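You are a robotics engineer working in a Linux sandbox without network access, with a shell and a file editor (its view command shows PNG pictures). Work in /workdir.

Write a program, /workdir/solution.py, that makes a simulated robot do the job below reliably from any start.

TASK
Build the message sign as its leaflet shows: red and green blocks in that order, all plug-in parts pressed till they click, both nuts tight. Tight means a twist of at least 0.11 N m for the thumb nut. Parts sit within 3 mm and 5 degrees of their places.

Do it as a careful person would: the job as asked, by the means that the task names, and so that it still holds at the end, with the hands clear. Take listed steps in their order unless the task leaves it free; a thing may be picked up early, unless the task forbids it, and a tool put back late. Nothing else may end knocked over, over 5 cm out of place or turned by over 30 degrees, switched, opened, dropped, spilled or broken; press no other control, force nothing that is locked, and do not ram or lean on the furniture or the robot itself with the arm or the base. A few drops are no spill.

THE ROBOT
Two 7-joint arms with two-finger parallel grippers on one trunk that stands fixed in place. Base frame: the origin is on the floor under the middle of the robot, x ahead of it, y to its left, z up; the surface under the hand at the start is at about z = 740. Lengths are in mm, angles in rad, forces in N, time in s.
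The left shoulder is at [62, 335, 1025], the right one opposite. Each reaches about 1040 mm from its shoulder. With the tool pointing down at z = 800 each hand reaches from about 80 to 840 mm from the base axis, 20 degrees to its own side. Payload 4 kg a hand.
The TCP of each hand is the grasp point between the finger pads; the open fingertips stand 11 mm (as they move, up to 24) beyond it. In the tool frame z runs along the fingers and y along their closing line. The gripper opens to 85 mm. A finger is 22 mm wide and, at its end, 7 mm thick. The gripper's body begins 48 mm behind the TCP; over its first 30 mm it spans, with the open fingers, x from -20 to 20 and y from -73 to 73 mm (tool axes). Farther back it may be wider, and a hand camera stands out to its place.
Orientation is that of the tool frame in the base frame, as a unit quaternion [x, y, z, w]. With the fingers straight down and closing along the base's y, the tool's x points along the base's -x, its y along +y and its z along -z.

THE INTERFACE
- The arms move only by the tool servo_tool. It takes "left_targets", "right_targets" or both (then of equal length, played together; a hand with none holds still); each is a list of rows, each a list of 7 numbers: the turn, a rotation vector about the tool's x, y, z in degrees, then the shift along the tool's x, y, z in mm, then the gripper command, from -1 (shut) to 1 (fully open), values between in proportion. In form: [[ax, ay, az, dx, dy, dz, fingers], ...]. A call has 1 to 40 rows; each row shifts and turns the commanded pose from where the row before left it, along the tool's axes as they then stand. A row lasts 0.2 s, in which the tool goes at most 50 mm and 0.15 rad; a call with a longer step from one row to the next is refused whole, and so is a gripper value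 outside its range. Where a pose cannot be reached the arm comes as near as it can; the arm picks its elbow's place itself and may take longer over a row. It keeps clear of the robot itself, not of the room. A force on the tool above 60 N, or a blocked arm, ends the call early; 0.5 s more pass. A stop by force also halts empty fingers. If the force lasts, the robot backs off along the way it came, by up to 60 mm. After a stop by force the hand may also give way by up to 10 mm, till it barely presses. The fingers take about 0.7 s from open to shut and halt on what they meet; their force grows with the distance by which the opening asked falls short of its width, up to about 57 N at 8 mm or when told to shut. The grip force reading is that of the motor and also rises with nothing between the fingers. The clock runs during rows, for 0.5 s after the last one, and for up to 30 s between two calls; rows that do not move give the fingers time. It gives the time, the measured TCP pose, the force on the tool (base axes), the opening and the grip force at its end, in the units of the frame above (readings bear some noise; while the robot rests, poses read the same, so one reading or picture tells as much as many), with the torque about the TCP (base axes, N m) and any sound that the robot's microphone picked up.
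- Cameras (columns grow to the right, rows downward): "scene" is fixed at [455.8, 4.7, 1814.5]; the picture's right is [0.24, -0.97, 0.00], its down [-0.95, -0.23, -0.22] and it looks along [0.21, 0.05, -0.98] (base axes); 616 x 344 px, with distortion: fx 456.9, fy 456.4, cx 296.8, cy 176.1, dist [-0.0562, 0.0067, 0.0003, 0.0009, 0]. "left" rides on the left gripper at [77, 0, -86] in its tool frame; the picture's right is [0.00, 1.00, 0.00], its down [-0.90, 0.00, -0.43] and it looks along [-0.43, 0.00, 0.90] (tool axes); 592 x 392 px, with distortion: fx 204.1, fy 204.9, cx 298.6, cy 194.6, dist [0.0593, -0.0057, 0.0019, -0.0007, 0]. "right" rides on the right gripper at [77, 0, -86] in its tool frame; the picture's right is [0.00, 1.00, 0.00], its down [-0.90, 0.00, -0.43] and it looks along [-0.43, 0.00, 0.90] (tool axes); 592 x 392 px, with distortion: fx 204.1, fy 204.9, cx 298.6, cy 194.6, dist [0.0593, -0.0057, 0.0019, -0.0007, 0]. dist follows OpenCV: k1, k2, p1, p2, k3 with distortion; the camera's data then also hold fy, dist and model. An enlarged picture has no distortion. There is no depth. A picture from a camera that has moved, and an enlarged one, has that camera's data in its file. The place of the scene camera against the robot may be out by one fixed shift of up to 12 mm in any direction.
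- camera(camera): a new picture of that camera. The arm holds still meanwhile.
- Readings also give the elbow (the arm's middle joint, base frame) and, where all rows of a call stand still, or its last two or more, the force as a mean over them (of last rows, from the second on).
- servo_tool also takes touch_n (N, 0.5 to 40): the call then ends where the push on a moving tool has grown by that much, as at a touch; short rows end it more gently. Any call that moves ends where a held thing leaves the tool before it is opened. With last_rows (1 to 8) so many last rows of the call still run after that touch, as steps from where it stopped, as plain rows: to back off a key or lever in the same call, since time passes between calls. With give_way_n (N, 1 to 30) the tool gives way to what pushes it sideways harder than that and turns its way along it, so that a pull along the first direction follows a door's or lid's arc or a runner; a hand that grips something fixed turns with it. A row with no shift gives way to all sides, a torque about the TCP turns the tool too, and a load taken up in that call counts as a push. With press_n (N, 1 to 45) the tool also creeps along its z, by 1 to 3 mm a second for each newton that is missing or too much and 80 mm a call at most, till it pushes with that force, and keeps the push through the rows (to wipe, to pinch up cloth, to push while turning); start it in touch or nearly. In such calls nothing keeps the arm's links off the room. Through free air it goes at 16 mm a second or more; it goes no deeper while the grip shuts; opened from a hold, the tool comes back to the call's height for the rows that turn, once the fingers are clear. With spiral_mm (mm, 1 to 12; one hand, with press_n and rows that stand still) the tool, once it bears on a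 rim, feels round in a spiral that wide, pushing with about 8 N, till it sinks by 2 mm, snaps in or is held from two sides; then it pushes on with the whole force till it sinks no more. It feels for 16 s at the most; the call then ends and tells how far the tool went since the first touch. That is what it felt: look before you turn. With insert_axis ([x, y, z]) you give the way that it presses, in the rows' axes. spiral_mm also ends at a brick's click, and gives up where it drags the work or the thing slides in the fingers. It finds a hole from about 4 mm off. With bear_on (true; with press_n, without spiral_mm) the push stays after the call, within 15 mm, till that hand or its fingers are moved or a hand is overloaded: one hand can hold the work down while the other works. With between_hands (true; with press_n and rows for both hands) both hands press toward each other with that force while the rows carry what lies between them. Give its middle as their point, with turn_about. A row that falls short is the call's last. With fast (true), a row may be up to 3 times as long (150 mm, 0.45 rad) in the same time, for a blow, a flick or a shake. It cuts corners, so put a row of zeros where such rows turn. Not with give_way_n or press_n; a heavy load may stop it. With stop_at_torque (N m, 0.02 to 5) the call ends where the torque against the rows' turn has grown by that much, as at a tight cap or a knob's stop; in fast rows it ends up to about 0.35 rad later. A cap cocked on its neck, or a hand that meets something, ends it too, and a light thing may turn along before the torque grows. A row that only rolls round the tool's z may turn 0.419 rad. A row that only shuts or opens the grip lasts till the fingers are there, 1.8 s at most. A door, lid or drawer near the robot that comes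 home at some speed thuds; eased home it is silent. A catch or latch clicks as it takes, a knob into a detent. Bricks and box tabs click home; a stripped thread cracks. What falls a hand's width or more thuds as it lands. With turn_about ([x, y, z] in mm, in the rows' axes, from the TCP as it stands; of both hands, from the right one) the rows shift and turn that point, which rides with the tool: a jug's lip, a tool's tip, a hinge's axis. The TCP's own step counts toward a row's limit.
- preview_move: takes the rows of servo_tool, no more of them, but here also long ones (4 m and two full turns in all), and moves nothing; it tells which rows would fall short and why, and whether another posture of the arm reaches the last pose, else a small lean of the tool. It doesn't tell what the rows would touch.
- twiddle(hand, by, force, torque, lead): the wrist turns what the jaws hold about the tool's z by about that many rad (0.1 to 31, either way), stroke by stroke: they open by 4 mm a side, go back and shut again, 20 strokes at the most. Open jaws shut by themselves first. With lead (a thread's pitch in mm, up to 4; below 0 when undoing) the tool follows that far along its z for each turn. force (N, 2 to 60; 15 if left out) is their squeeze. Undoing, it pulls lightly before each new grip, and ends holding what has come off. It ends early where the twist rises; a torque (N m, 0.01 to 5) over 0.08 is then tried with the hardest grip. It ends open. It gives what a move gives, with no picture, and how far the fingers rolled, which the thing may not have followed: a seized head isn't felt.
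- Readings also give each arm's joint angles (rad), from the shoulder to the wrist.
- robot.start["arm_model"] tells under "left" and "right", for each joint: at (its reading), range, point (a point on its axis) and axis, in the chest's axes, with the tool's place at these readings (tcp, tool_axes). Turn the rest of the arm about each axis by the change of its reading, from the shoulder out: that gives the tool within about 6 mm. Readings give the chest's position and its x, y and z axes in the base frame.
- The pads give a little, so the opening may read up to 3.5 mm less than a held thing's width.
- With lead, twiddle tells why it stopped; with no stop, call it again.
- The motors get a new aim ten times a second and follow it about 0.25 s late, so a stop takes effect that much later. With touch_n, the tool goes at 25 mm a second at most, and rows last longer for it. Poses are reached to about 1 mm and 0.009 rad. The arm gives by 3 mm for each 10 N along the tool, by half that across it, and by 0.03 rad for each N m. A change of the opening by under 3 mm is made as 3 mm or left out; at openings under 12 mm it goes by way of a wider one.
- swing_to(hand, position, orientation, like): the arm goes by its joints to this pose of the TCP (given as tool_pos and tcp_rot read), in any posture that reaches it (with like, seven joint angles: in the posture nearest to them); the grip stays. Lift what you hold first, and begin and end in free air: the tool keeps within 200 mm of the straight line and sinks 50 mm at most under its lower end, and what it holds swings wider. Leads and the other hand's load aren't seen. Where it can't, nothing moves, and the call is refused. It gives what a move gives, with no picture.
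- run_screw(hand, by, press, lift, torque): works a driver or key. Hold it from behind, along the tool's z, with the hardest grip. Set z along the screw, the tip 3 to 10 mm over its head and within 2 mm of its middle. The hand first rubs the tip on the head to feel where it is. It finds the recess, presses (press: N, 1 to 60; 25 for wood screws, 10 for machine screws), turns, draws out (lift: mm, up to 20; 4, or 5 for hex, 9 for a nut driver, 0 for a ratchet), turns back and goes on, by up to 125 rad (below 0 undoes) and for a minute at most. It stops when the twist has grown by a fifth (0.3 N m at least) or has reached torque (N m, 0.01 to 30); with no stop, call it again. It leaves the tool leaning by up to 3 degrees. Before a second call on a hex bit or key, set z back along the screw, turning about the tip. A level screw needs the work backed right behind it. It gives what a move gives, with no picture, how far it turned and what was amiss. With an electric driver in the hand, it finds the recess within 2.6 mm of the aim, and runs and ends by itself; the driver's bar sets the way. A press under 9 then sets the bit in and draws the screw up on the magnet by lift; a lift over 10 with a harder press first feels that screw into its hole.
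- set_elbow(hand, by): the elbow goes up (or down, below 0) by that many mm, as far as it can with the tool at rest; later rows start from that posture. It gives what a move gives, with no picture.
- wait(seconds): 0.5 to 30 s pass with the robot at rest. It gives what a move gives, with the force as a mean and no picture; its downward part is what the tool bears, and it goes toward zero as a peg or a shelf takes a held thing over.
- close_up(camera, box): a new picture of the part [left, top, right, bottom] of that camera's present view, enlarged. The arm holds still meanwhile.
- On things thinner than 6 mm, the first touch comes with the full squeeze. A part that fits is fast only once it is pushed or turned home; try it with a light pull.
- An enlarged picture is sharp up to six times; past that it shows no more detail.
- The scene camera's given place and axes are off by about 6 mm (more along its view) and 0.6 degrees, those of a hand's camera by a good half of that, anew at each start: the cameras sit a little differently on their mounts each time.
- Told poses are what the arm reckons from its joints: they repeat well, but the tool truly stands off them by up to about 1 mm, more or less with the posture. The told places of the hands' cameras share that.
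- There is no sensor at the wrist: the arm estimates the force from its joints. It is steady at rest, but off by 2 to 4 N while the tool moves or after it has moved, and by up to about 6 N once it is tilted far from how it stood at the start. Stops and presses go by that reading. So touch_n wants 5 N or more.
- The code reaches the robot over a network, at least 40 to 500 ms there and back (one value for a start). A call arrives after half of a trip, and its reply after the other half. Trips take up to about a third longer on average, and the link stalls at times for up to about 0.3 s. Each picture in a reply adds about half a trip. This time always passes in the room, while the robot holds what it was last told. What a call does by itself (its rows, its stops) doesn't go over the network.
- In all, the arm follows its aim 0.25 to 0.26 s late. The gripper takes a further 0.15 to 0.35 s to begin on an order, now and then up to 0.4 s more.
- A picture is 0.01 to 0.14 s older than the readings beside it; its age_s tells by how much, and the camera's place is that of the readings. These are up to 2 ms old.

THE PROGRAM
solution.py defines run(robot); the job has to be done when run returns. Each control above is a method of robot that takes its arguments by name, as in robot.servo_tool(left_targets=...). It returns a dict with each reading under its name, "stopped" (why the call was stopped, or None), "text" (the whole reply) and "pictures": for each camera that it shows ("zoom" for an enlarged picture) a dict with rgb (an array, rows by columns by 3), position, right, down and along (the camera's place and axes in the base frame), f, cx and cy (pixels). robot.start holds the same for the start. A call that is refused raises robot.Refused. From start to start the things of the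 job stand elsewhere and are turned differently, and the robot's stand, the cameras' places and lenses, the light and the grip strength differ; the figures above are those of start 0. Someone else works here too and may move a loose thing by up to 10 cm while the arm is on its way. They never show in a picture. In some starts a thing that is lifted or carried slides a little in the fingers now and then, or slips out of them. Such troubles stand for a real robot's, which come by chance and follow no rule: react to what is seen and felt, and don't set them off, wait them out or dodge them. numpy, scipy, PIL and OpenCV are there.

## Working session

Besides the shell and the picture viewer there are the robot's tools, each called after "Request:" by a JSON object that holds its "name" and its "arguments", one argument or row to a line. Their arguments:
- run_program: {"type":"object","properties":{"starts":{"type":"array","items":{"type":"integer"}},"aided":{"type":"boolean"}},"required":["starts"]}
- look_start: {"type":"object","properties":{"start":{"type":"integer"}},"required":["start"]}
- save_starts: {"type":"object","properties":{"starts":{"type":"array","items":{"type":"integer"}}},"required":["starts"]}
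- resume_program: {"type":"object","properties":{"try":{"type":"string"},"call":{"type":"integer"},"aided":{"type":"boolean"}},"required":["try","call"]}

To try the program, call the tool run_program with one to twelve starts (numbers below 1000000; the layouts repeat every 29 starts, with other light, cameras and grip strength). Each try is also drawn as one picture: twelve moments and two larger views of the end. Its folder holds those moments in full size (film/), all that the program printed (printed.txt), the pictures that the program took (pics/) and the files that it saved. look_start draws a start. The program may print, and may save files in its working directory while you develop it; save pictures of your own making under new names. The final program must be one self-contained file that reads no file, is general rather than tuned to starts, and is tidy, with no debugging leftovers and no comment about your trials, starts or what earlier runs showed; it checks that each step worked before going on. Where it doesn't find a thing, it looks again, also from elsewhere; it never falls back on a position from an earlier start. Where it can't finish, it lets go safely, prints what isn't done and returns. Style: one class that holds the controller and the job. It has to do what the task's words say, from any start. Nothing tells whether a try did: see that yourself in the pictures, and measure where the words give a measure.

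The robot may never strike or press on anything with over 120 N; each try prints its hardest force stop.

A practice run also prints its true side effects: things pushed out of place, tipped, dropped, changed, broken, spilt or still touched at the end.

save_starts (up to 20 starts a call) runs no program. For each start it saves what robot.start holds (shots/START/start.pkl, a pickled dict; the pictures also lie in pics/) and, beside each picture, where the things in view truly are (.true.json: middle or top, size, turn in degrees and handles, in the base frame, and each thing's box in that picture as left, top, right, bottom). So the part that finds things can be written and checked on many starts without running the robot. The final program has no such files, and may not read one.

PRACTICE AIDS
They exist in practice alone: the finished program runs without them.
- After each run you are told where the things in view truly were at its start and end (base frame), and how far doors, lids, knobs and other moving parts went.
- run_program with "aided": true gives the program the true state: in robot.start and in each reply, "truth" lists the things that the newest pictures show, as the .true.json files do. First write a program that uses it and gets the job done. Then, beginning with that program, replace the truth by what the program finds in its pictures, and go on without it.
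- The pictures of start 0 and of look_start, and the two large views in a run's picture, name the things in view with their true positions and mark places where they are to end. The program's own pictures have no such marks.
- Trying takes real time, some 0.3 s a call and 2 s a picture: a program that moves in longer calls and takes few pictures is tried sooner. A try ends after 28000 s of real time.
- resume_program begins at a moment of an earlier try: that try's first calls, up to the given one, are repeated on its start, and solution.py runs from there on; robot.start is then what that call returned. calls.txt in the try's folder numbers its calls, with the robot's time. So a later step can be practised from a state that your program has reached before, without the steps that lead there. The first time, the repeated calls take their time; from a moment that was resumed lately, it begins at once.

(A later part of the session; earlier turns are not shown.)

```bash
cd /workdir && ls && cat build.sh && cat p1_geom.py p2_vision.py
```

```text
__pycache__
build.sh
core.py
dev.py
ed.py
ex1.py
ex10.py
ex2.py
ex3.py
ex4.py
ex5.py
ex6.py
ex7.py
ex8.py
ex9.py
lib.py
lib2.py
mont.py
off.py
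p1_geom.py
p2_vision.py
p2b_survey.py
p3_arm.py
p4_plan.py
p5_see.py
p6_job.py
pic.py
pics
px
rep.sh
runs
shots
solution.py
st.py
start0
tmp
truth.py
vv.py
#!/bin/bash
# build.sh [state.pkl [steps]]
cat p1_geom.py p2_vision.py p2b_survey.py p3_arm.py p4_plan.py p5_see.py p6_job.py > solution.py
if [ -n "$1" ]; then echo "RESUME='$(base64 -w0 $1)';STEPS=${2:-99} #DBG" >> solution.py; fi
python3 -m py_compile solution.py
from collections import namedtuple
from itertools import product

import cv2
import numpy as np
from scipy.ndimage import gaussian_filter1d
from scipy.optimize import least_squares
from scipy.spatial import cKDTree
from scipy.spatial.transform import Rotation

HANDS = ("left", "right")
DOWN = np.diag([-1.0, 1.0, -1.0])
UP = np.array([0.0, 0.0, 1.0])
TABLE = 740.0
CRUISE = 840.0
CALIBRATION = ((-90, 180, 15, 0), (-90, 300, 25, 0), (0, 300, 5, 0), (0, 180, 32, 0), (0, 200, 20, 22),
               (90, 200, 20, 22), (90, 180, 15, 0), (90, 300, 25, 0))


def turn(vector):
    return Rotation.from_rotvec(np.radians(np.asarray(vector, float))).as_matrix()


def turn_of(matrix):
    return np.degrees(Rotation.from_matrix(matrix).as_rotvec())


def frame(position, axes=np.eye(3)):
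    pose = np.eye(4)
    pose[:3, :3], pose[:3, 3] = axes, position
    return pose


def level(x, y, z, yaw=0.0):
    return frame((x, y, z), turn((0, 0, yaw)))


def spin(yaw):
    return level(0, 0, 0, yaw)


def apply(pose, points):
    return np.asarray(points, float) @ pose[:3, :3].T + pose[:3, 3]


def shifted(pose, by):
    return frame(pose[:3, 3] + by, pose[:3, :3])


def distance(first, second):
    return float(np.linalg.norm(first[:3, 3] - second[:3, 3]))


def angle(first, second):
    return float(np.linalg.norm(turn_of(first[:3, :3].T @ second[:3, :3])))


def leaning(heading, by):
    """The lean that makes the fingers point toward a heading, by so many degrees."""
    return by * np.array([np.sin(np.radians(heading)), -np.cos(np.radians(heading))])


def yaw_of(pose):
    return float(np.degrees(np.arctan2(pose[1, 0], pose[0, 0])))


def wrap(angle, period=360.0):
    return (angle + period / 2) % period - period / 2


def tool_pose(position, yaw, lean=(0.0, 0.0)):
    return frame(position, turn((lean[0], lean[1], 0)) @ turn((0, 0, yaw)) @ DOWN)


def yaw_and_lean(pose):
    back = -pose[:3, 2]
    axis = np.cross(UP, back)
    lean = axis * np.degrees(np.arctan2(np.linalg.norm(axis), back[2])) / max(np.linalg.norm(axis), 1e-12)
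    return yaw_of(turn(-lean) @ pose[:3, :3] @ DOWN), lean[:2]


def lean_of(pose):
    return float(np.linalg.norm(yaw_and_lean(pose)[1]))


def tip_depth(opening):
    return -32.85 + np.sqrt(57.15 ** 2 - (opening / 2 - 6.5) ** 2)


def project(view, points):
    seen = (np.asarray(points, float) - view["pose"][:3, 3]) @ view["pose"][:3, :3]
    depth = np.maximum(seen[..., 2], 1e-3)
    x, y = seen[..., 0] / depth, seen[..., 1] / depth
    if view.get("dist") is not None:
        k1, k2, p1, p2, k3 = view["dist"]
        r2 = np.minimum(x * x + y * y, 6.0)
        gain = 1 + r2 * (k1 + r2 * (k2 + r2 * k3))
        x, y = (x * gain + 2 * p1 * x * y + p2 * (r2 + 2 * x * x),
                y * gain + p1 * (r2 + 2 * y * y) + 2 * p2 * x * y)
    return np.stack([view["cx"] + view["f"] * x, view["cy"] + view.get("fy", view["f"]) * y], -1)


def told_pose(picture):
    u, _, v = np.linalg.svd(np.stack([picture["right"], picture["down"], picture["along"]], 1))
    return frame(picture["position"], u @ v)


def hand_boxes(opening):
    """Boxes that cover the gripper in its tool frame, each as a middle and half sizes; the camera's is last."""
    tip = tip_depth(opening)
    fingers = [box for side in (-1, 1) for box in (((0, side * (opening / 2 + 4), tip - 19), (11, 4, 19)),
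                                                   ((0, side * (opening / 2 + 15), tip - 48), (14, 16, 18)))]
    return fingers + [((0, 0, -63), (20, 73, 15)), ((0, 0, -190), (45, 45, 112)), ((75, 0, -105), (25, 40, 22))]


def notes(text): return [l[:150] for l in text.split('\n') if not l.startswith(('left','right','chest','clock'))] #DBG

def level_grid(low, high, z, cell):
    x, y = np.meshgrid(np.arange(low[0], high[0], cell), np.arange(low[1], high[1], cell), indexing="ij")
    return np.dstack([x, y, np.full_like(x, z)])


def around(point, half):
    return np.asarray(point, float) + [[half * i, half * j, 0] for i in (-1, 1) for j in (-1, 1)]


def outline(x, y, z, length, width, wall=0.0, hollow=False, steps=(1.0, 3.0)):
    """Edge samples of a rectangle: point, normal away from the material, height of the wall below."""
    rows = []
    for axis, (across, along) in enumerate(((length, width), (width, length))):
        spread = np.linspace(-along / 2 + 0.8, along / 2 - 0.8, int(along / steps[axis]))
        for side in (-1, 1):
            edge = np.zeros((len(spread), 6))
            edge[:, axis], edge[:, 1 - axis] = side * across / 2, spread
            edge[:, 3 + axis] = -side if hollow else side
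            rows.append(edge + (x, y, z, 0, 0, wall))
    return np.vstack(rows)


def circle(x, y, z, radius, wall=0.0, hollow=False, count=24):
    bearing = (np.arange(count) + 0.5) * 2 * np.pi / count
    spokes = np.stack([np.cos(bearing), np.sin(bearing)], 1)
    return np.column_stack([spokes * radius + (x, y), np.full(count, z), -spokes if hollow else spokes,
                            np.full(count, wall)])


def edges_in(mix, *groups):
    """Edge samples together with the mix of red, green and blue in which their material is the brighter side."""
    rows = np.vstack(groups)
    return np.column_stack([rows, np.tile(mix, (len(rows), 1))])


def stud_holes(z):
    return [circle(x, 0, z, 2.95, hollow=True, count=32) for x in (-STUD, STUD)]


BLOCKS = ("red", "green")
PLUG_IN = (*BLOCKS, "buzzer", "card")
STUD, STUD_TOP = 158.0, 48.0
SLOTS = 38.6 * (2.5 - np.arange(6))
END_SLOT = 131.8
RAIL = 105.0
DOTS = [circle(4.673 * (i - 3.5), 4.673 * (j - 3.5), 14, 1.93, count=8) for i in range(8) for j in range(8)]

# A part's frame has its origin in the middle of its underside, and the jaws close along its y.
# width: between the jaws; tips: height of the fingertips on it; lies, seat: height of its underside on the table and
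# in the sign; period: the turn after which it looks the same from above (0: any); clear, entered: the heights over
# its seat above which it touches nothing, and below which it has found its opening.
BLOCK = dict(size=(38, 38, 14), width=38, tips=3.5, lies=0, seat=15, period=90, clear=11, entered=2.8)
PARTS = {
    "plate": dict(size=(344, 58, 8), width=58, tips=2, lies=0, seat=0, period=180,
                  edges=edges_in((0, -0.55, 1), outline(0, 0, 8, 344, 58))),
    "board": dict(size=(332, 44, 8), width=44, tips=-2.5, lies=14, seat=12, period=360, clear=42, entered=3.5,
                  edges=edges_in((1, 0, 0), outline(0, 0, 8, 286, 36), circle(END_SLOT, 0, 6.9, 3.2, hollow=True),
                                 *[outline(x, y, 6.9, 12.4 if x == -END_SLOT else 20.4, 2.9, hollow=True)
                                   for x in (*SLOTS, -END_SLOT) for y in (-12.9, 12.9)])),
    "surround": dict(size=(344, 58, 24), width=58, tips=6, lies=0, seat=8, period=180, clear=36, entered=3.5,
                     edges=edges_in((1, 0, -1), outline(0, 0, 24, 344, 58, 24), *stud_holes(24),
                                    outline(0, 0, 24, 292, 50, 24, True, (99, 3)))),
    "window": dict(size=(344, 58, 3), width=58, tips=-3, lies=14, seat=32, period=180, clear=22, entered=6.5,
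                   edges=edges_in((0.7, -1.6, 0.25), outline(0, 0, 3, 344, 58), *stud_holes(3))),
    "bezel": dict(size=(344, 58, 5), width=58, tips=-2, lies=14, seat=35, period=180, clear=19, entered=5.5,
                  edges=edges_in((0.25, -1, 0.25), outline(0, 0, 5, 344, 58, 5),
                                 outline(0, 0, 5, 220, 39.2, 5, True, (99, 3)))),
    "rest": dict(size=(220, 72, 14), lies=0, period=180,
                 edges=edges_in((1, 0, 0), outline(0, 0, 3, 200, 72, steps=(99, 3)),
                                *[outline(x, 0, 14, 10, 72, 11, steps=(1, 1)) for x in (-RAIL, RAIL)])),
    "holder": dict(size=(30, 30, 10), width=30, tips=2.5, lies=0, period=90,
                   edges=edges_in((1, 0, 0), outline(0, 0, 10, 30, 30, steps=(1, 1)), circle(0, 0, 10, 4, hollow=True))),
    "red": dict(BLOCK, edges=edges_in((1, -1, 0), *DOTS)),
    "green": dict(BLOCK, edges=edges_in((-1, 1, 0), *DOTS)),
    "card": dict(size=(20, 38, 14), width=21.6, tips=7.7, lies=0, seat=15, period=180, clear=11, entered=6.5,
                 edges=np.vstack([edges_in((-0.5, -0.5, 1), outline(0, 0, 6.6, 20, 38, 1.6, steps=(1, 1))),
                                  edges_in((1, 0, 0), outline(0, 0, 14, 15.4, 21.6, steps=(1, 1)))])),
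    "buzzer": dict(size=(18, 18, 15), width=18, tips=6.5, lies=0, seat=15, period=0, clear=11, entered=3.6,
                   edges=edges_in((0, -1, 0), circle(0, 0, 14.5, 8.95, 9.5, count=48),
                                  circle(0, 0, 15, 1.5, hollow=True, count=32))),
    "nut": dict(size=(22, 22, 15), width=21.5, tips=4, lies=0, seat=40, period=0, clear=14, entered=6,
                edges=edges_in((1, 0, -1), circle(0, 0, 14.3, 10.6, 14, count=64))),
}

CELL = 2.0
GRID = level_grid((300, -720), (1060, 620), TABLE + 12, CELL)
MAT = np.float32([105, 145, 108])
SMALL = {"red": (19, 29), "green": (19, 29), "card": (19, 24), "buzzer": (9, 14), "nut": (11, 16), "holder": (15, 23)}


def sample(view, image, points):
    """Values of an image of this view at points in the room, and whether they are in the picture."""
    pixels = project(view, points).astype(np.float32)
    inside = np.all((pixels > 1.5) & (pixels < np.array(image.shape[1::-1]) - 2.5), -1)
    values = cv2.remap(image, pixels[..., 0], pixels[..., 1], cv2.INTER_CUBIC, borderMode=cv2.BORDER_REPLICATE)
    return values, inside


def hidden(view, points):
    """Which points lie behind one of the boxes that stand in this view."""
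    covered = np.zeros(np.shape(points)[:-1], bool)
    for pose, half in view.get("boxes", ()):
        back = np.linalg.inv(pose)
        eye = apply(back, view["pose"][:3, 3])
        ray = apply(back, points) - eye + 1e-9
        first, second = (-np.asarray(half) - eye) / ray, (np.asarray(half) - eye) / ray
        enter, leave = np.minimum(first, second).max(-1), np.maximum(first, second).min(-1)
        covered |= (enter < np.minimum(leave, 1)) & (leave > 0)
    return covered


def silhouette(view, edges, pose):
    """The part's edge samples as this view sees them: a wall that faces the camera ends at its foot."""
    normals = edges[:, 3:5] @ pose[:3, :2].T
    facing = np.sum(normals * (view["pose"][:3, 3] - apply(pose, edges[:, :3])), 1) > 0
    return edges[:, :3] - np.outer(facing * edges[:, 5], UP), normals


def slopes(view, mix, grid, blur):
    """Directions of the steps in a mix of colours on a level grid of points, each of about unit length."""
    values, inside = sample(view, np.float32(view["rgb"] @ mix), grid)
    values = cv2.GaussianBlur(values, (0, 0), blur)
    slope = np.dstack(np.gradient(values)) * blur * 2.5
    seen = cv2.erode((inside & ~hidden(view, grid)).astype(np.uint8), np.ones((5, 5), np.uint8))
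    return slope / (np.linalg.norm(slope, axis=2, keepdims=True) + 8) * seen[..., None], seen


def search(part, views, guess, reach, yaws, cell, allowed=None):
    """The level pose near a guess at which the part's edges best match the views, and how well (up to 1)."""
    top = guess[2, 3] + part["size"][2]
    radius = int(np.hypot(*part["size"][:2]) / 2 / cell * 1.15 + 12 / cell)
    margin = np.asarray(reach) + radius * cell
    grid = level_grid(guess[:2, 3] - margin, guess[:2, 3] + margin, top, cell)
    mix = part["edges"][0, 6:]
    edges = part["edges"][np.all(part["edges"][:, 6:] == mix, 1)]
    fields = [slopes(view, mix, grid, 1.3) for view in views]
    count = sum(seen for _, seen in fields).astype(np.float32)
    field = (sum(slope for slope, _ in fields) / np.maximum(count, 1)[..., None]).astype(np.float32)
    field = np.dstack([field, np.minimum(count, 1)])
    places = grid[radius:-radius, radius:-radius]
    best = (-1.0, guess)
    for yaw in yaws:
        pose = level(*guess[:3, 3], yaw)
        local, normals = silhouette(views[0], edges, pose)
        points = apply(pose, local if len(views) == 1 else edges[:, :3])
        if len(views) == 1:
            eye = views[0]["pose"][:3, 3]
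            points = eye + (points - eye) * ((top - eye[2]) / (points[:, 2:] - eye[2]))
        cells = np.clip(np.round((points[:, :2] - guess[:2, 3]) / cell).astype(int) + radius, 0, 2 * radius)
        kernel = np.zeros((2 * radius + 1, 2 * radius + 1, 3), np.float32)
        np.add.at(kernel, tuple(cells.T), np.column_stack([-normals[:, :2], np.ones(len(cells))]) / len(cells))
        along, across, seen = (cv2.matchTemplate(field[..., k], kernel[..., k], cv2.TM_CCORR) for k in range(3))
        score = (along + across) / np.maximum(seen, 0.8 * seen.max() + 1e-6)
        if allowed is not None:
            score = np.where(allowed(places), score, -1)
        peak = np.unravel_index(np.argmax(score), score.shape)
        if score[peak] > best[0]:
            best = (float(score[peak]), level(*places[peak][:2], guess[2, 3], yaw))
    return best[1], best[0]


def edge_hits(view, part, pose, span):
    """Looks across each visible edge sample for the step of colour nearest to it."""
    local, normals = silhouette(view, part["edges"], pose)
    points = apply(pose, local)
    pixel = np.linalg.norm(points - view["pose"][:3, 3], axis=1).mean() / view["f"]
    pace = pixel / 3
    offsets = np.arange(-int((span + 3 * pixel) / pace), int((span + 3 * pixel) / pace) + 1) * pace
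    colours, inside = sample(view, np.float32(view["rgb"]), points[:, None] + offsets[:, None] * normals[:, None])
    values = np.einsum("ijk,ik->ij", colours, part["edges"][:, 6:])
    visible = inside[:, np.abs(offsets) <= span].all(1) & ~hidden(view, points)
    drop = -gaussian_filter1d(values, 2.5, axis=1, order=1) * 8
    crest = (drop >= np.roll(drop, 1, 1)) & (drop > np.roll(drop, -1, 1)) & (np.abs(offsets) <= span + pixel / 2)
    merit = np.where(crest, drop, 0) * np.exp(-0.5 * (offsets / (span + pixel)) ** 2)
    peak = np.clip(np.argmax(merit, 1), 1, len(offsets) - 2)
    before, at, after = (drop[np.arange(len(peak)), peak + k] for k in (-1, 0, 1))
    found = visible & (merit.max(1) > 4)
    offset = offsets[peak] + pace * np.clip((before - after) / np.minimum(2 * (before - 2 * at + after), -1e-6), -1, 1)
    hits = points + offset[:, None] * normals
    planes = np.cross(hits - view["pose"][:3, 3], np.cross(pose[:3, 2], normals))
    planes /= np.linalg.norm(planes, axis=1, keepdims=True)
    rows = np.column_stack([local, hits, planes, np.sum(planes * normals, 1), at / (at + 15), np.full(len(at), pixel)])
    return rows[found], int(visible.sum())


def fit(part, views, guess, doubt, spans=(2.0, 1.0, 0.5)):
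    """Fits the part's pose to the edges in the views. Doubt is that of the guess, in the part's axes (mm,
    degrees). Returns the pose, the share of visible edges that agree, and the doubt that is left."""
    pose, spread, agree = guess, 0.0, 0.0
    prior = np.diag(1 / np.r_[doubt, 0.1] ** 2)
    normal = prior
    for span in spans:
        found = [edge_hits(view, part, pose, span) for view in views]
        rows, visible = np.vstack([rows for rows, _ in found]), sum(count for _, count in found)
        if len(rows) < 12:
            return guess, 0.0, np.asarray(doubt, float)
        local, hits, planes, (lean, strength, pixel) = rows[:, :3], rows[:, 3:6], rows[:, 6:9], rows[:, 9:].T
        for scale in np.geomspace(span, max(span / 4, 0.12), 6):
            miss = np.sum(planes * (apply(pose, local) - hits), 1) + spread * lean
            own = planes @ pose[:3, :3]
            slope = np.column_stack([own, np.radians(np.cross(local, own)), lean])
            weight = strength / (1 + (miss / scale) ** 2) ** 2 / pixel ** 2
            change = np.linalg.inv(guess) @ pose
            normal = slope.T @ (weight[:, None] * slope) + prior
            step = -np.linalg.solve(normal, slope.T @ (weight * miss)
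                                    + prior @ np.r_[change[:3, 3], turn_of(change[:3, :3]), spread])
            pose, spread = pose @ frame(step[:3], turn(step[3:6])), spread + step[6]
        agree = np.sum(np.abs(miss) < 0.15 + 0.6 * pixel) / visible
    return pose, float(agree), np.sqrt(np.diag(np.linalg.inv(normal)))[:6]


def is_long(kind):
    return PARTS[kind]["size"][0] > 100


def corners(kind, margin=0.0):
    length, width, height = PARTS[kind]["size"]
    return np.array([(i * (length / 2 + margin), j * (width / 2 + margin), z)
                     for i in (-1, 1) for j in (-1, 1) for z in (0, height)])


def body(kind, pose):
    """The box that a part fills."""
    half = np.array(PARTS[kind]["size"]) / 2
    return pose @ frame((0, 0, half[2])), half


def grasp_at(x, z, width, lean):
    """The tool with its fingertips at a place and its camera on the +x side, toward which the fingers lean."""
    axes = turn((0, -lean, 0)) @ turn((0, 0, 180)) @ DOWN
    return frame(np.array([x, 0, z]) - axes[:, 2] * tip_depth(width), axes)


def grasp_of(kind):
    """The tool in a part's frame. A long part is held near enough to one end for the camera to see it."""
    return grasp_at(70.0 * is_long(kind), PARTS[kind]["tips"], PARTS[kind]["width"], 0)


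def locate(kind, view, guess, reach, swing, part=None):
    """A part that lies level within reach (mm) and swing (degrees) of a guess: its pose and how well it shows.
    The sides of a long part match wherever it lies along them, so its ends have to show too."""
    part = part or PARTS[kind]
    cell, pace = (1.0, 0.5) if is_long(kind) else (0.5, 3.0)
    yaws = yaw_of(guess) + pace * np.arange(-(swing // pace), swing // pace + 1) if part["period"] else [yaw_of(guess)]
    rough, score = search(part, [view], guess, (reach, reach), yaws, cell)
    pose, agree, _ = fit(part, [view], rough, (2, 2, 0.4, 0.1, 0.1, 2 if part["period"] else 0.01),
                         spans=(2 * cell, cell * 1.2, 0.5))
    ends = 1 #DBG
    if is_long(kind):
        across = dict(part, edges=part["edges"][np.abs(part["edges"][:, 3]) > 0.7])
        ends = fit(across, [view], pose, (0.3, 0.1, 0.1, 0.01, 0.01, 0.01), spans=(1.0,))[1]
        agree = min(agree, 1.6 * ends)
    print('  locate',kind,round(score,2),round(agree,2),'ends',round(ends,2),pose[:3,3].round(1),round(yaw_of(pose),2)) #DBG
    return level(*pose[:2, 3], guess[2, 3], yaw_of(pose)), min(score, agree)



def stud_offset(view, foot):
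    """How far a stud, bright against the bezel, stands from the place expected for its foot; zero if unclear."""
    middle = foot + 3.2 * UP
    grid = level_grid(middle[:2] - 9, middle[:2] + 9.1, middle[2], 0.2)
    light = np.uint8(np.clip(sample(view, np.float32(view["rgb"].mean(2)), grid)[0], 0, 255))
    bright = morph(morph(light > 1.25 * cv2.medianBlur(light, 61) + 4, cv2.MORPH_OPEN, 3), cv2.MORPH_CLOSE, 7)
    labels = cv2.connectedComponents(np.uint8(bright))[1]
    blob = bright & (labels == labels[len(labels) // 2, len(labels) // 2])
    print('  stud',blob.sum()*.04,(grid[blob].mean(0) - middle).round(2) if blob.any() else None) #DBG
    if not 22 < blob.sum() * 0.2 ** 2 < 45:
        return np.zeros(3)
    return grid[blob].mean(0) - middle
```

```bash
cd /workdir && cat p2b_survey.py p3_arm.py
```

```text
def from_above(view, grid):
    """The view's colours on a level grid, balanced so that the mat looks as usual, and which cells it sees."""
    colours, inside = sample(view, np.float32(view["rgb"]), grid)
    colours, seen = np.maximum(colours, 0), inside & ~hidden(view, grid)
    green = seen & (colours[..., 1] > 1.12 * colours[..., ::2].max(-1))
    return colours * (MAT / np.median(colours[green], 0) if green.sum() > 200 else 1), seen


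def ramp(value, low, high):
    return np.clip((value - low) / (high - low), 0, 1)


def morph(mask, operation, size):
    return cv2.morphologyEx(np.uint8(mask), operation, np.ones((int(size),) * 2, np.uint8)) > 0


def shades(colours):
    """How much each cell looks like the mat, like paper and like each kind of small part, from 0 to 1."""
    fine = np.log(colours[..., 1] + 20)
    grain = cv2.medianBlur(np.float32(np.abs(fine - cv2.medianBlur(np.float32(fine), 3))), 5)
    red, green, blue = np.moveaxis(np.log(cv2.GaussianBlur(colours, (0, 0), 0.6) + 8), -1, 0)
    grey = ramp(abs(green - red), 0.24, 0.14) * ramp(abs(green - blue), 0.3, 0.15)
    paper = ramp(green, 4.8, 5.0) * grey
    return {
        "mat": ramp(abs(green - red - 0.31), 0.2, 0.12) * ramp(abs(green - blue - 0.27), 0.2, 0.12)
        * ramp(grain, 0.035, 0.015),
        "paper": paper,
        "holder": paper,
        "red": ramp(red - green, 0.0, 0.3) * ramp(green - blue, 0.6, 0.35),
        "green": ramp(grain, 0.015, 0.04) * ramp(green - np.maximum(red, blue), 0.02, 0.12),
        "card": 3.5 * ramp(blue - green, -0.02, 0.12) * ramp(blue - red, 0.2, 0.35),
        "buzzer": ramp(green, 4.85, 4.5) * grey,
        "nut": ramp(green - blue, 0.35, 0.6) * ramp(red - green, -0.25, -0.05) * ramp(red - green, 0.7, 0.5),
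    }


def ring_mean(values, inner, outer):
    reach = int(outer / CELL)
    radius = CELL * np.hypot(*np.mgrid[-reach:reach + 1, -reach:reach + 1])
    kernel = np.float32((radius >= inner) & (radius <= outer))
    return cv2.filter2D(np.float32(values), -1, kernel / kernel.sum(), borderType=cv2.BORDER_CONSTANT)


def footprint(kind, pose, margin=0.0):
    """The cells of the table's grid that a part covers."""
    local = apply(np.linalg.inv(pose), GRID)
    return np.all(np.abs(local[..., :2]) < np.array(PARTS[kind]["size"][:2]) / 2 + margin, -1)


def at_cells(values, points):
    cells = np.clip((points[..., :2] - GRID[0, 0, :2]) / CELL + 0.5, 0, np.array(values.shape) - 1).astype(int)
    return values[cells[..., 0], cells[..., 1]]


def table_maps(views):
    """For each place of the table, how much it looks like the mat, like paper and like each kind of small part."""
    sights = [from_above(view, GRID) for view in views]
    aside = np.array([np.where(seen, np.linalg.norm(GRID[..., :2] - view["pose"][:2, 3], axis=2), np.inf)
                      for view, (_, seen) in zip(views, sights)])
    maps = dict.fromkeys(("mat", "paper", *SMALL), 0)
    for number, (colours, seen) in enumerate(sights):
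        shade = shades(colours)
        for kind in ("mat", "paper"):
            maps[kind] = maps[kind] + shade[kind] * seen * (aside.argmin(0) == number)
        for kind, (filled, clear) in SMALL.items():
            like = np.minimum(ring_mean(shade[kind] * seen, 0, filled), 1) - ring_mean(shade[kind], clear, clear + 6)
            like *= ramp(ring_mean(shade["mat"] * seen, clear + 2, clear + 12), 0.1, 0.75)
            maps[kind] = np.maximum(maps[kind], like * seen * (aside[number] < aside.min(0) + 130))
    return maps


def peaks(likeness):
    """The places of the table's grid that stand out, best first."""
    likeness = likeness.copy()
    while likeness.max() > 0.25:
        place = GRID[np.unravel_index(np.argmax(likeness), likeness.shape)]
        yield place[:2]
        likeness[np.linalg.norm(GRID - place, axis=2) < 30] = 0


def find_long(kind, views, taken):
    """The pose of a long part in the survey, outside the cells that are taken, or None."""
    part = PARTS[kind]
    middle = level(*GRID.mean((0, 1))[:2], TABLE + part["lies"])
    for yaws in (np.arange(66, 114, 1.5), np.arange(0, 180, 1.5)):
        pose, score = search(part, views, middle, (300, 520), yaws, 2.5, lambda places: ~at_cells(taken, places))
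        if score > 0.3:
            return pose
    return None


def read_strip(view, scale):
    """The colours of the blocks in the leaflet's picture of the finished sign, from left to right, or None.
    The scale is in pixels to a millimetre."""
    colours = cv2.GaussianBlur(np.float32(view["rgb"]), (0, 0), 0.9 * scale)
    bright = colours.min(2) > np.percentile(colours.min(2), 70)
    red, green, blue = np.moveaxis(np.log(colours / np.median(colours[bright], 0) + 0.03), -1, 0)
    is_red = (red - green > 0.25) & (green - blue < 0.25)
    is_green = (green - red > 0.25) & (green - blue > 0.1)
    lit = morph(morph(is_red | is_green, cv2.MORPH_CLOSE, 4 * scale), cv2.MORPH_OPEN, 6 * scale)
    count, labels = cv2.connectedComponents(np.uint8(lit))
    best = (0.55, None)
    for label in range(1, count):
        bar = labels == label
        places = np.argwhere(bar)[:, ::-1]
        _, sides, axes = np.linalg.svd(places - places.mean(0), full_matrices=False)
        along = places @ axes[0] * np.sign(axes[0, 0])
        rim = morph(bar, cv2.MORPH_DILATE, 6 * scale) & ~bar
        if not (70 < np.ptp(along) / scale < 200 and 4.5 < sides[0] / sides[1] < 9.5) or np.median(green[rim]) > -0.7:
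            continue
        bins = np.digitize(along, np.linspace(along.min(), along.max(), len(SLOTS) + 1)[1:-1])
        shares = np.bincount(bins, is_red[bar] * 1.0 - is_green[bar]) / np.maximum(np.bincount(bins), 1)
        if np.abs(shares).min() > best[0]:
            best = (np.abs(shares).min(), ["red" if share > 0 else "green" for share in shares])
    return best[1]


def by_label(view, pose):
    """A block's pose with its y toward a labelled side, where the pins are, or None if the view leaves doubt."""
    eye = apply(np.linalg.inv(pose), view["pose"][:3, 3])
    side = 90 * np.floor(np.degrees(np.arctan2(eye[1], eye[0])) / 90)
    spots = [[(19, y, z) for y in row for z in (8, 9, 10)] for row in ((-6, -2, 2, 6), (-16, -14, 14, 16))]
    shade = []
    for yaw in (side, side + 90):
        middle, ends = sample(view, np.float32(view["rgb"].mean(2)), apply(pose @ spin(yaw), spots))[0].mean(1)
        shade.append(middle / ends)
    print('  label',np.round(shade,2)) #DBG
    if min(shade) > 0.8 or np.ptp(shade) < 0.15:
        return None
    return pose @ spin(side + 90 * np.argmin(shade) - 90)


def unknown_things(maps, known):
    """Points on whatever is neither mat nor a known part. With no mat in front of it, it is beyond the table's
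    edge; with none behind it, it stands at the back, as the leaflet does, and is taken to rise steeply."""
    mat = morph(maps["mat"] > 0.5, cv2.MORPH_OPEN, 3)
    other = morph(~mat & ~known, cv2.MORPH_OPEN, 3)
    beyond, behind = np.cumsum(mat, 0) == 0, np.cumsum(mat[::-1], 0)[::-1] == 0
    height = np.where(beyond, -5, np.maximum(1.7 * CELL * np.cumsum(behind & other, 0), 10))
    return np.dstack([GRID[..., :2], TABLE + height])[::3, ::3][other[::3, ::3]]


def tops(kind):
    """Points on the upper faces of a part."""
    length, width, height = PARTS[kind]["size"]
    faces = [(0, length, width, height)]
    if kind == "plate":
        faces += [(x, 5, 5, z) for x in (-STUD, STUD) for z in (STUD_TOP / 2, STUD_TOP)]
    if kind == "rest":
        faces = [(0, length, width, 3)] + [(x, 10, width, height) for x in (-RAIL, RAIL)]
    return np.array([(at + x, y, z) for at, length, width, z in faces
                     for x in np.linspace(-length / 2, length / 2, int(length / 5) + 2)
                     for y in np.linspace(-width / 2, width / 2, int(width / 5) + 2)])


def clearance(points, pose, boxes):
    """The least distance from the points to boxes that are given in the frame of a pose, up to 30 mm."""
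    local = apply(np.linalg.inv(pose), points[np.abs(points[:, :2] - pose[:2, 3]).max(1) < 230])
    least = 30.0
    for middle, half in boxes:
        beyond = np.abs(local - middle) - half
        gaps = np.linalg.norm(np.maximum(beyond, 0), axis=1) + np.minimum(beyond.max(1), 0)
        least = gaps.min(initial=least)
    return least

TOPS = {kind: tops(kind) for kind in PARTS}
SWEEP = {"plate": [((0, 0, 20), (172, 29, 20))], "rest": [((0, 0, 10), (110, 36, 10)), ((0, 0, 17), (172, 29, 3))]}
OUTLINES = {"card": PARTS["card"], "holder": PARTS["holder"], **{kind: dict(PARTS[kind], edges=edges_in(mix, outline(0, 0, 14, 37, 37, steps=(1, 1))))
                                      for kind, mix in (("red", (1, -1, 0)), ("green", (-1, 1, -1)))}}
NAMES = {"plate": "back plate", "board": "driver board", "red": "red block", "green": "green block", "buzzer": "buzzer",
         "card": "controller card", "surround": "surround", "window": "window", "bezel": "bezel", "nut": "thumb nut",
         "holder": "buzzer holder"}
SHOWS = 0.45
PITCH, TWIST = 0.8, 0.18
GIVE = 0.17  # mm that the arm yields across the tool for each newton
ATTEMPTS = 6
RETRIES = ((0, 0), (-0.7, 0), (0.7, 0), (0, 0), (0, 0.7), (0, -0.7), (-1.4, 0), (1.4, 0))  # mm beside a seat
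Grasp = namedtuple("Grasp", "merit hand yaw tool width opening")


class Trouble(Exception):
    """A step did not work."""


class Thing:
    def __init__(self, kind, pose):
        self.kind, self.pose = kind, pose


class Job:
    def __init__(self, robot):
        self.robot = robot
        self.now = robot.start
        self.aim = {hand: self.measured(hand) for hand in HANDS}
        self.fingers = {hand: 1.0 for hand in HANDS}
        self.heard, self.touched = "", set()
        self.things, self.steps, self.built, self.held, self.hold = [], [], [], {}, {}
        self.plate = self.sign = self.unknown = self.taken = self.grasp = self.borrowed = self.pulled_for = None
        self.doubtful, self.pulled, self.surveys, self.gap = [], {}, 0, 0.0
        self.lens, self.mount, self.fix, self.shoulder, self.roll_sign = {}, {}, {}, {}, {}
        for hand in HANDS:
            picture = robot.start["pictures"][hand]
            self.lens[hand] = {key: picture.get(key) for key in ("f", "fy", "cx", "cy", "dist")}
            self.lens[hand]["size"] = picture["rgb"].shape[1::-1]
            self.mount[hand] = np.linalg.inv(self.aim[hand]) @ told_pose(picture)
            self.fix[hand] = np.eye(4)
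            arm = robot.start["arm_model"][hand]
            shoulder, elbow, wrist = np.array(arm["point"])[[1, 3, 5]]
            self.shoulder[hand] = shoulder + robot.start["chest position"]
            self.roll_sign[hand] = np.sign(np.dot(arm["axis"][6], arm["tcp"] - wrist))
            self.arm_length = np.linalg.norm(elbow - shoulder) + np.linalg.norm(wrist - elbow)
            self.hand_length = np.linalg.norm(arm["tcp"] - wrist)

    def measured(self, hand):
        return frame(self.now[hand + "_tool_pos"], Rotation.from_quat(self.now[hand + "_tcp_rot"]).as_matrix())

    def to_wrist(self, hand, pose):
        return pose[:3, 3] - self.hand_length * pose[:3, 2] - self.shoulder[hand]

    def bearing(self, hand, pose):
        x, y, _ = self.to_wrist(hand, pose)
        return np.degrees(np.arctan2(y, x))

    def winding(self, hand, pose):
        return wrap(180 + self.bearing(hand, pose) - yaw_and_lean(pose)[0])

    def slack(self, hand, pose):
        return self.arm_length - np.linalg.norm(self.to_wrist(hand, pose))

    def reaches(self, hand, pose, margin=12.0):
        return self.slack(hand, pose) >= margin and abs(self.winding(hand, pose)) <= 155

    def rows_to(self, hand, start, goal, step, roll=None):
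        (yaw0, lean0), (yaw1, lean1) = yaw_and_lean(start), yaw_and_lean(goal)
        swing = wrap(yaw1 - yaw0)
        if roll is not None:
            swing += 360 * np.round((roll - swing) / 360)
        shift = goal[:3, 3] - start[:3, 3]
        count = int(max(np.linalg.norm(shift) / step, (abs(swing) + np.linalg.norm(lean1 - lean0)) / 8.0)) + 1
        rows, last = [], start
        for share in np.arange(1, count + 1) / count:
            pose = tool_pose(start[:3, 3] + share * shift, yaw0 + share * swing, lean0 + share * (lean1 - lean0))
            change = np.linalg.inv(last) @ pose
            spin, slide = np.round(turn_of(change[:3, :3]), 1), np.round(change[:3, 3], 1)
            rows.append([*spin.tolist(), *slide.tolist(), self.fingers[hand]])
            last = last @ frame(slide, turn(spin))
        return rows, last

    def move(self, hand, *goals, step=45.0, rest=0, in_touch=False, **options):
        """Takes the tool through the goals, with the wrist rolling the way that it has room for. In touch with
        something, the arm gives and may end off its aim."""
        rows, last, still = [], self.aim[hand], [[0, 0, 0, 0, 0, 0, self.fingers[hand]]]
        wound = np.degrees(self.now[hand + "_joint angles"][6]) * self.roll_sign[hand]
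        for goal in goals:
            roll = None
            if abs(wrap(yaw_and_lean(goal)[0] - yaw_and_lean(last)[0])) > 12 or distance(goal, last) > 150:
                roll = wound - self.winding(hand, goal) + self.bearing(hand, goal) - self.bearing(hand, last)
                wound = self.winding(hand, goal)
            more, last = self.rows_to(hand, last, goal, step, roll)
            rows += (still if rows else []) + more
        rows += still * rest
        start, self.heard = self.aim[hand], ""
        for first in range(0, len(rows), 40):
            self.now = self.robot.servo_tool(**{hand + "_targets": rows[first:first + 40]}, **options)
            self.heard += self.now["text"]
            if self.now["stopped"]:
                break
        if not (options or in_touch or self.now["stopped"]) and distance(last, self.measured(hand)) > 2.5:
            self.now = self.robot.servo_tool(**{hand + "_targets": still * 5})
            self.heard += self.now["text"]
        actual, stopped = self.measured(hand), self.now["stopped"] or ""
        arrived = not stopped and (in_touch or distance(last, actual) < 4 and angle(last, actual) < 1.5)
        if in_touch or not arrived or "press_n" in options:
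            self.touched.update(HANDS)
        if not arrived and not options: print('SHORT', hand, stopped, (actual-last)[:3,3], angle(last, actual), round(self.slack(hand,last)), self.now[hand+'_joint angles'], self.now[hand+'_elbow'], self.now[hand+'_ft_force'], notes(self.heard)) #DBG
        if "row's line" in stopped or "press_n" in options and "now the measured one" not in self.heard:
            way = last[:3, 3] - start[:3, 3] if stopped else last[:3, 2]
            self.aim[hand] = shifted(last, way * (way @ (actual - last)[:3, 3]) / (way @ way))
        else:
            self.aim[hand] = last if arrived else actual
        return arrived

    def raised(self, hand, pose, height):
        """The pose lifted to a height and, where the arm is too short for that, drawn in toward the shoulder."""
        pose = shifted(pose, UP * max(0.0, height - pose[2, 3]))
        x, y, z = self.to_wrist(hand, pose)
        room = np.sqrt((self.arm_length - 6) ** 2 - z ** 2)
        return shifted(pose, np.array([x, y, 0]) * min(0.0, room / np.hypot(x, y) - 1))

    def swing(self, hand, goal, like):
        """Goes to a pose by the joints. That also renews the arm's own aim, which creeps after every touch."""
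        try:
            self.now = self.robot.swing_to(hand=hand, position=goal[:3, 3].tolist(), like=list(like),
                                           orientation=Rotation.from_matrix(goal[:3, :3]).as_quat().tolist())
        except self.robot.Refused as why:
            print('refused',why) #DBG
            return
        self.aim[hand] = self.measured(hand) if self.now["stopped"] else goal

    def travel(self, hand, goal, opening=None):
        """Goes to a pose over the top of everything on the table, once the other hand is out of the way."""
        self.park(HANDS[hand == "left"])
        self.rise(hand, CRUISE)
        if opening:
            self.fingers[hand] = opening / 42.5 - 1
        above = self.raised(hand, goal, CRUISE)
        self.move(hand, above)
        if hand in self.touched:
            self.swing(hand, above, self.now[hand + "_joint angles"])
            self.touched.remove(hand)
        if distance(self.aim[hand], goal) > 1:
            self.move(hand, goal)

    def rise(self, hand, height):
        if self.aim[hand][2, 3] < height - 5:
            self.move(hand, self.raised(hand, self.aim[hand], height))

    def park(self, hand):
        side = 1 if hand == "left" else -1
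        spot = tool_pose((430, side * 520, 1000), -side * 90)
        if distance(self.aim[hand], spot) > 10:
            self.rise(hand, CRUISE + 40)
            self.move(hand, spot)
            self.swing(hand, spot, (-0.45, 0.3, 0, 1.6, 0, 1.2, -1.1))

    def settle(self, hand, goal, shift=0.6, tilt=0.35):
        """Moves exactly to a pose. The joints stick on very short ways, so a miss is mended by a new approach."""
        self.move(hand, goal, step=20)
        for side in (1, -1, 1):
            actual = self.measured(hand)
            if np.linalg.norm(actual[:2, 3] - goal[:2, 3]) < shift and angle(actual, goal) < tilt:
                break
            print('   settle',(actual[:3,3]-goal[:3,3]).round(2),turn_of(actual[:3,:3]@goal[:3,:3].T).round(2)) #DBG
            self.move(hand, shifted(goal @ frame((0, 0, 0), turn((side, side, 2 * side))), (-6, 6 * side, 14)))
            self.move(hand, goal, step=20)

    def grip(self, hand, opening):
        self.fingers[hand] = float(np.clip(opening / 42.5 - 1, -1, 1))
        self.now = self.robot.servo_tool(**{hand + "_targets": [[0, 0, 0, 0, 0, 0, self.fingers[hand]]]})
        return self.now[hand + "_finger_gap"]

    def shoot(self, hand, points=None, box=None):
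        """A picture from a hand's camera, enlarged to these points, with its true place and the hand's outline."""
        size = np.array([0, 0, *self.lens[hand]["size"]])
        box = size if box is None else np.tile(size[2:], 2) * box
        if points is not None:
            eye = self.measured(hand) @ self.mount[hand] @ self.fix[hand]
            pixels = project(dict(self.lens[hand], pose=eye), points)
            box = np.clip([*pixels.min(0), *pixels.max(0)], [0, 0, 40, 40], [*(size[2:] - 40), *size[2:]])
        picture = self.robot.close_up(camera=hand, box=[int(round(side)) for side in box])["pictures"]["zoom"]
        told = told_pose(picture)
        tool = told @ np.linalg.inv(self.mount[hand])
        boxes = [(tool @ frame(middle), np.add(half, 1.0))
                 for middle, half in hand_boxes(np.clip(self.now[hand + "_finger_gap"], 0, 85))[:-1]]
        return dict(picture, told=told, pose=told @ self.fix[hand], tool=tool, boxes=boxes)

    def viewpoint(self, hand, point, span, yaw, tilt, lean=(0, 0)):
        """The tool's pose that has a point this far from the camera and this far off the tool's axis."""
        pose = tool_pose((0, 0, 0), yaw, lean)
        sight = pose[:3, :3] @ turn((0, -tilt, 0)) @ UP
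        return shifted(pose, np.asarray(point, float) - span * sight - (pose @ self.mount[hand])[:3, 3])

    def outward(self, hand, point):
        x, y = np.asarray(point)[:2] - self.shoulder[hand][:2]
        return np.degrees(np.arctan2(y, x))
```

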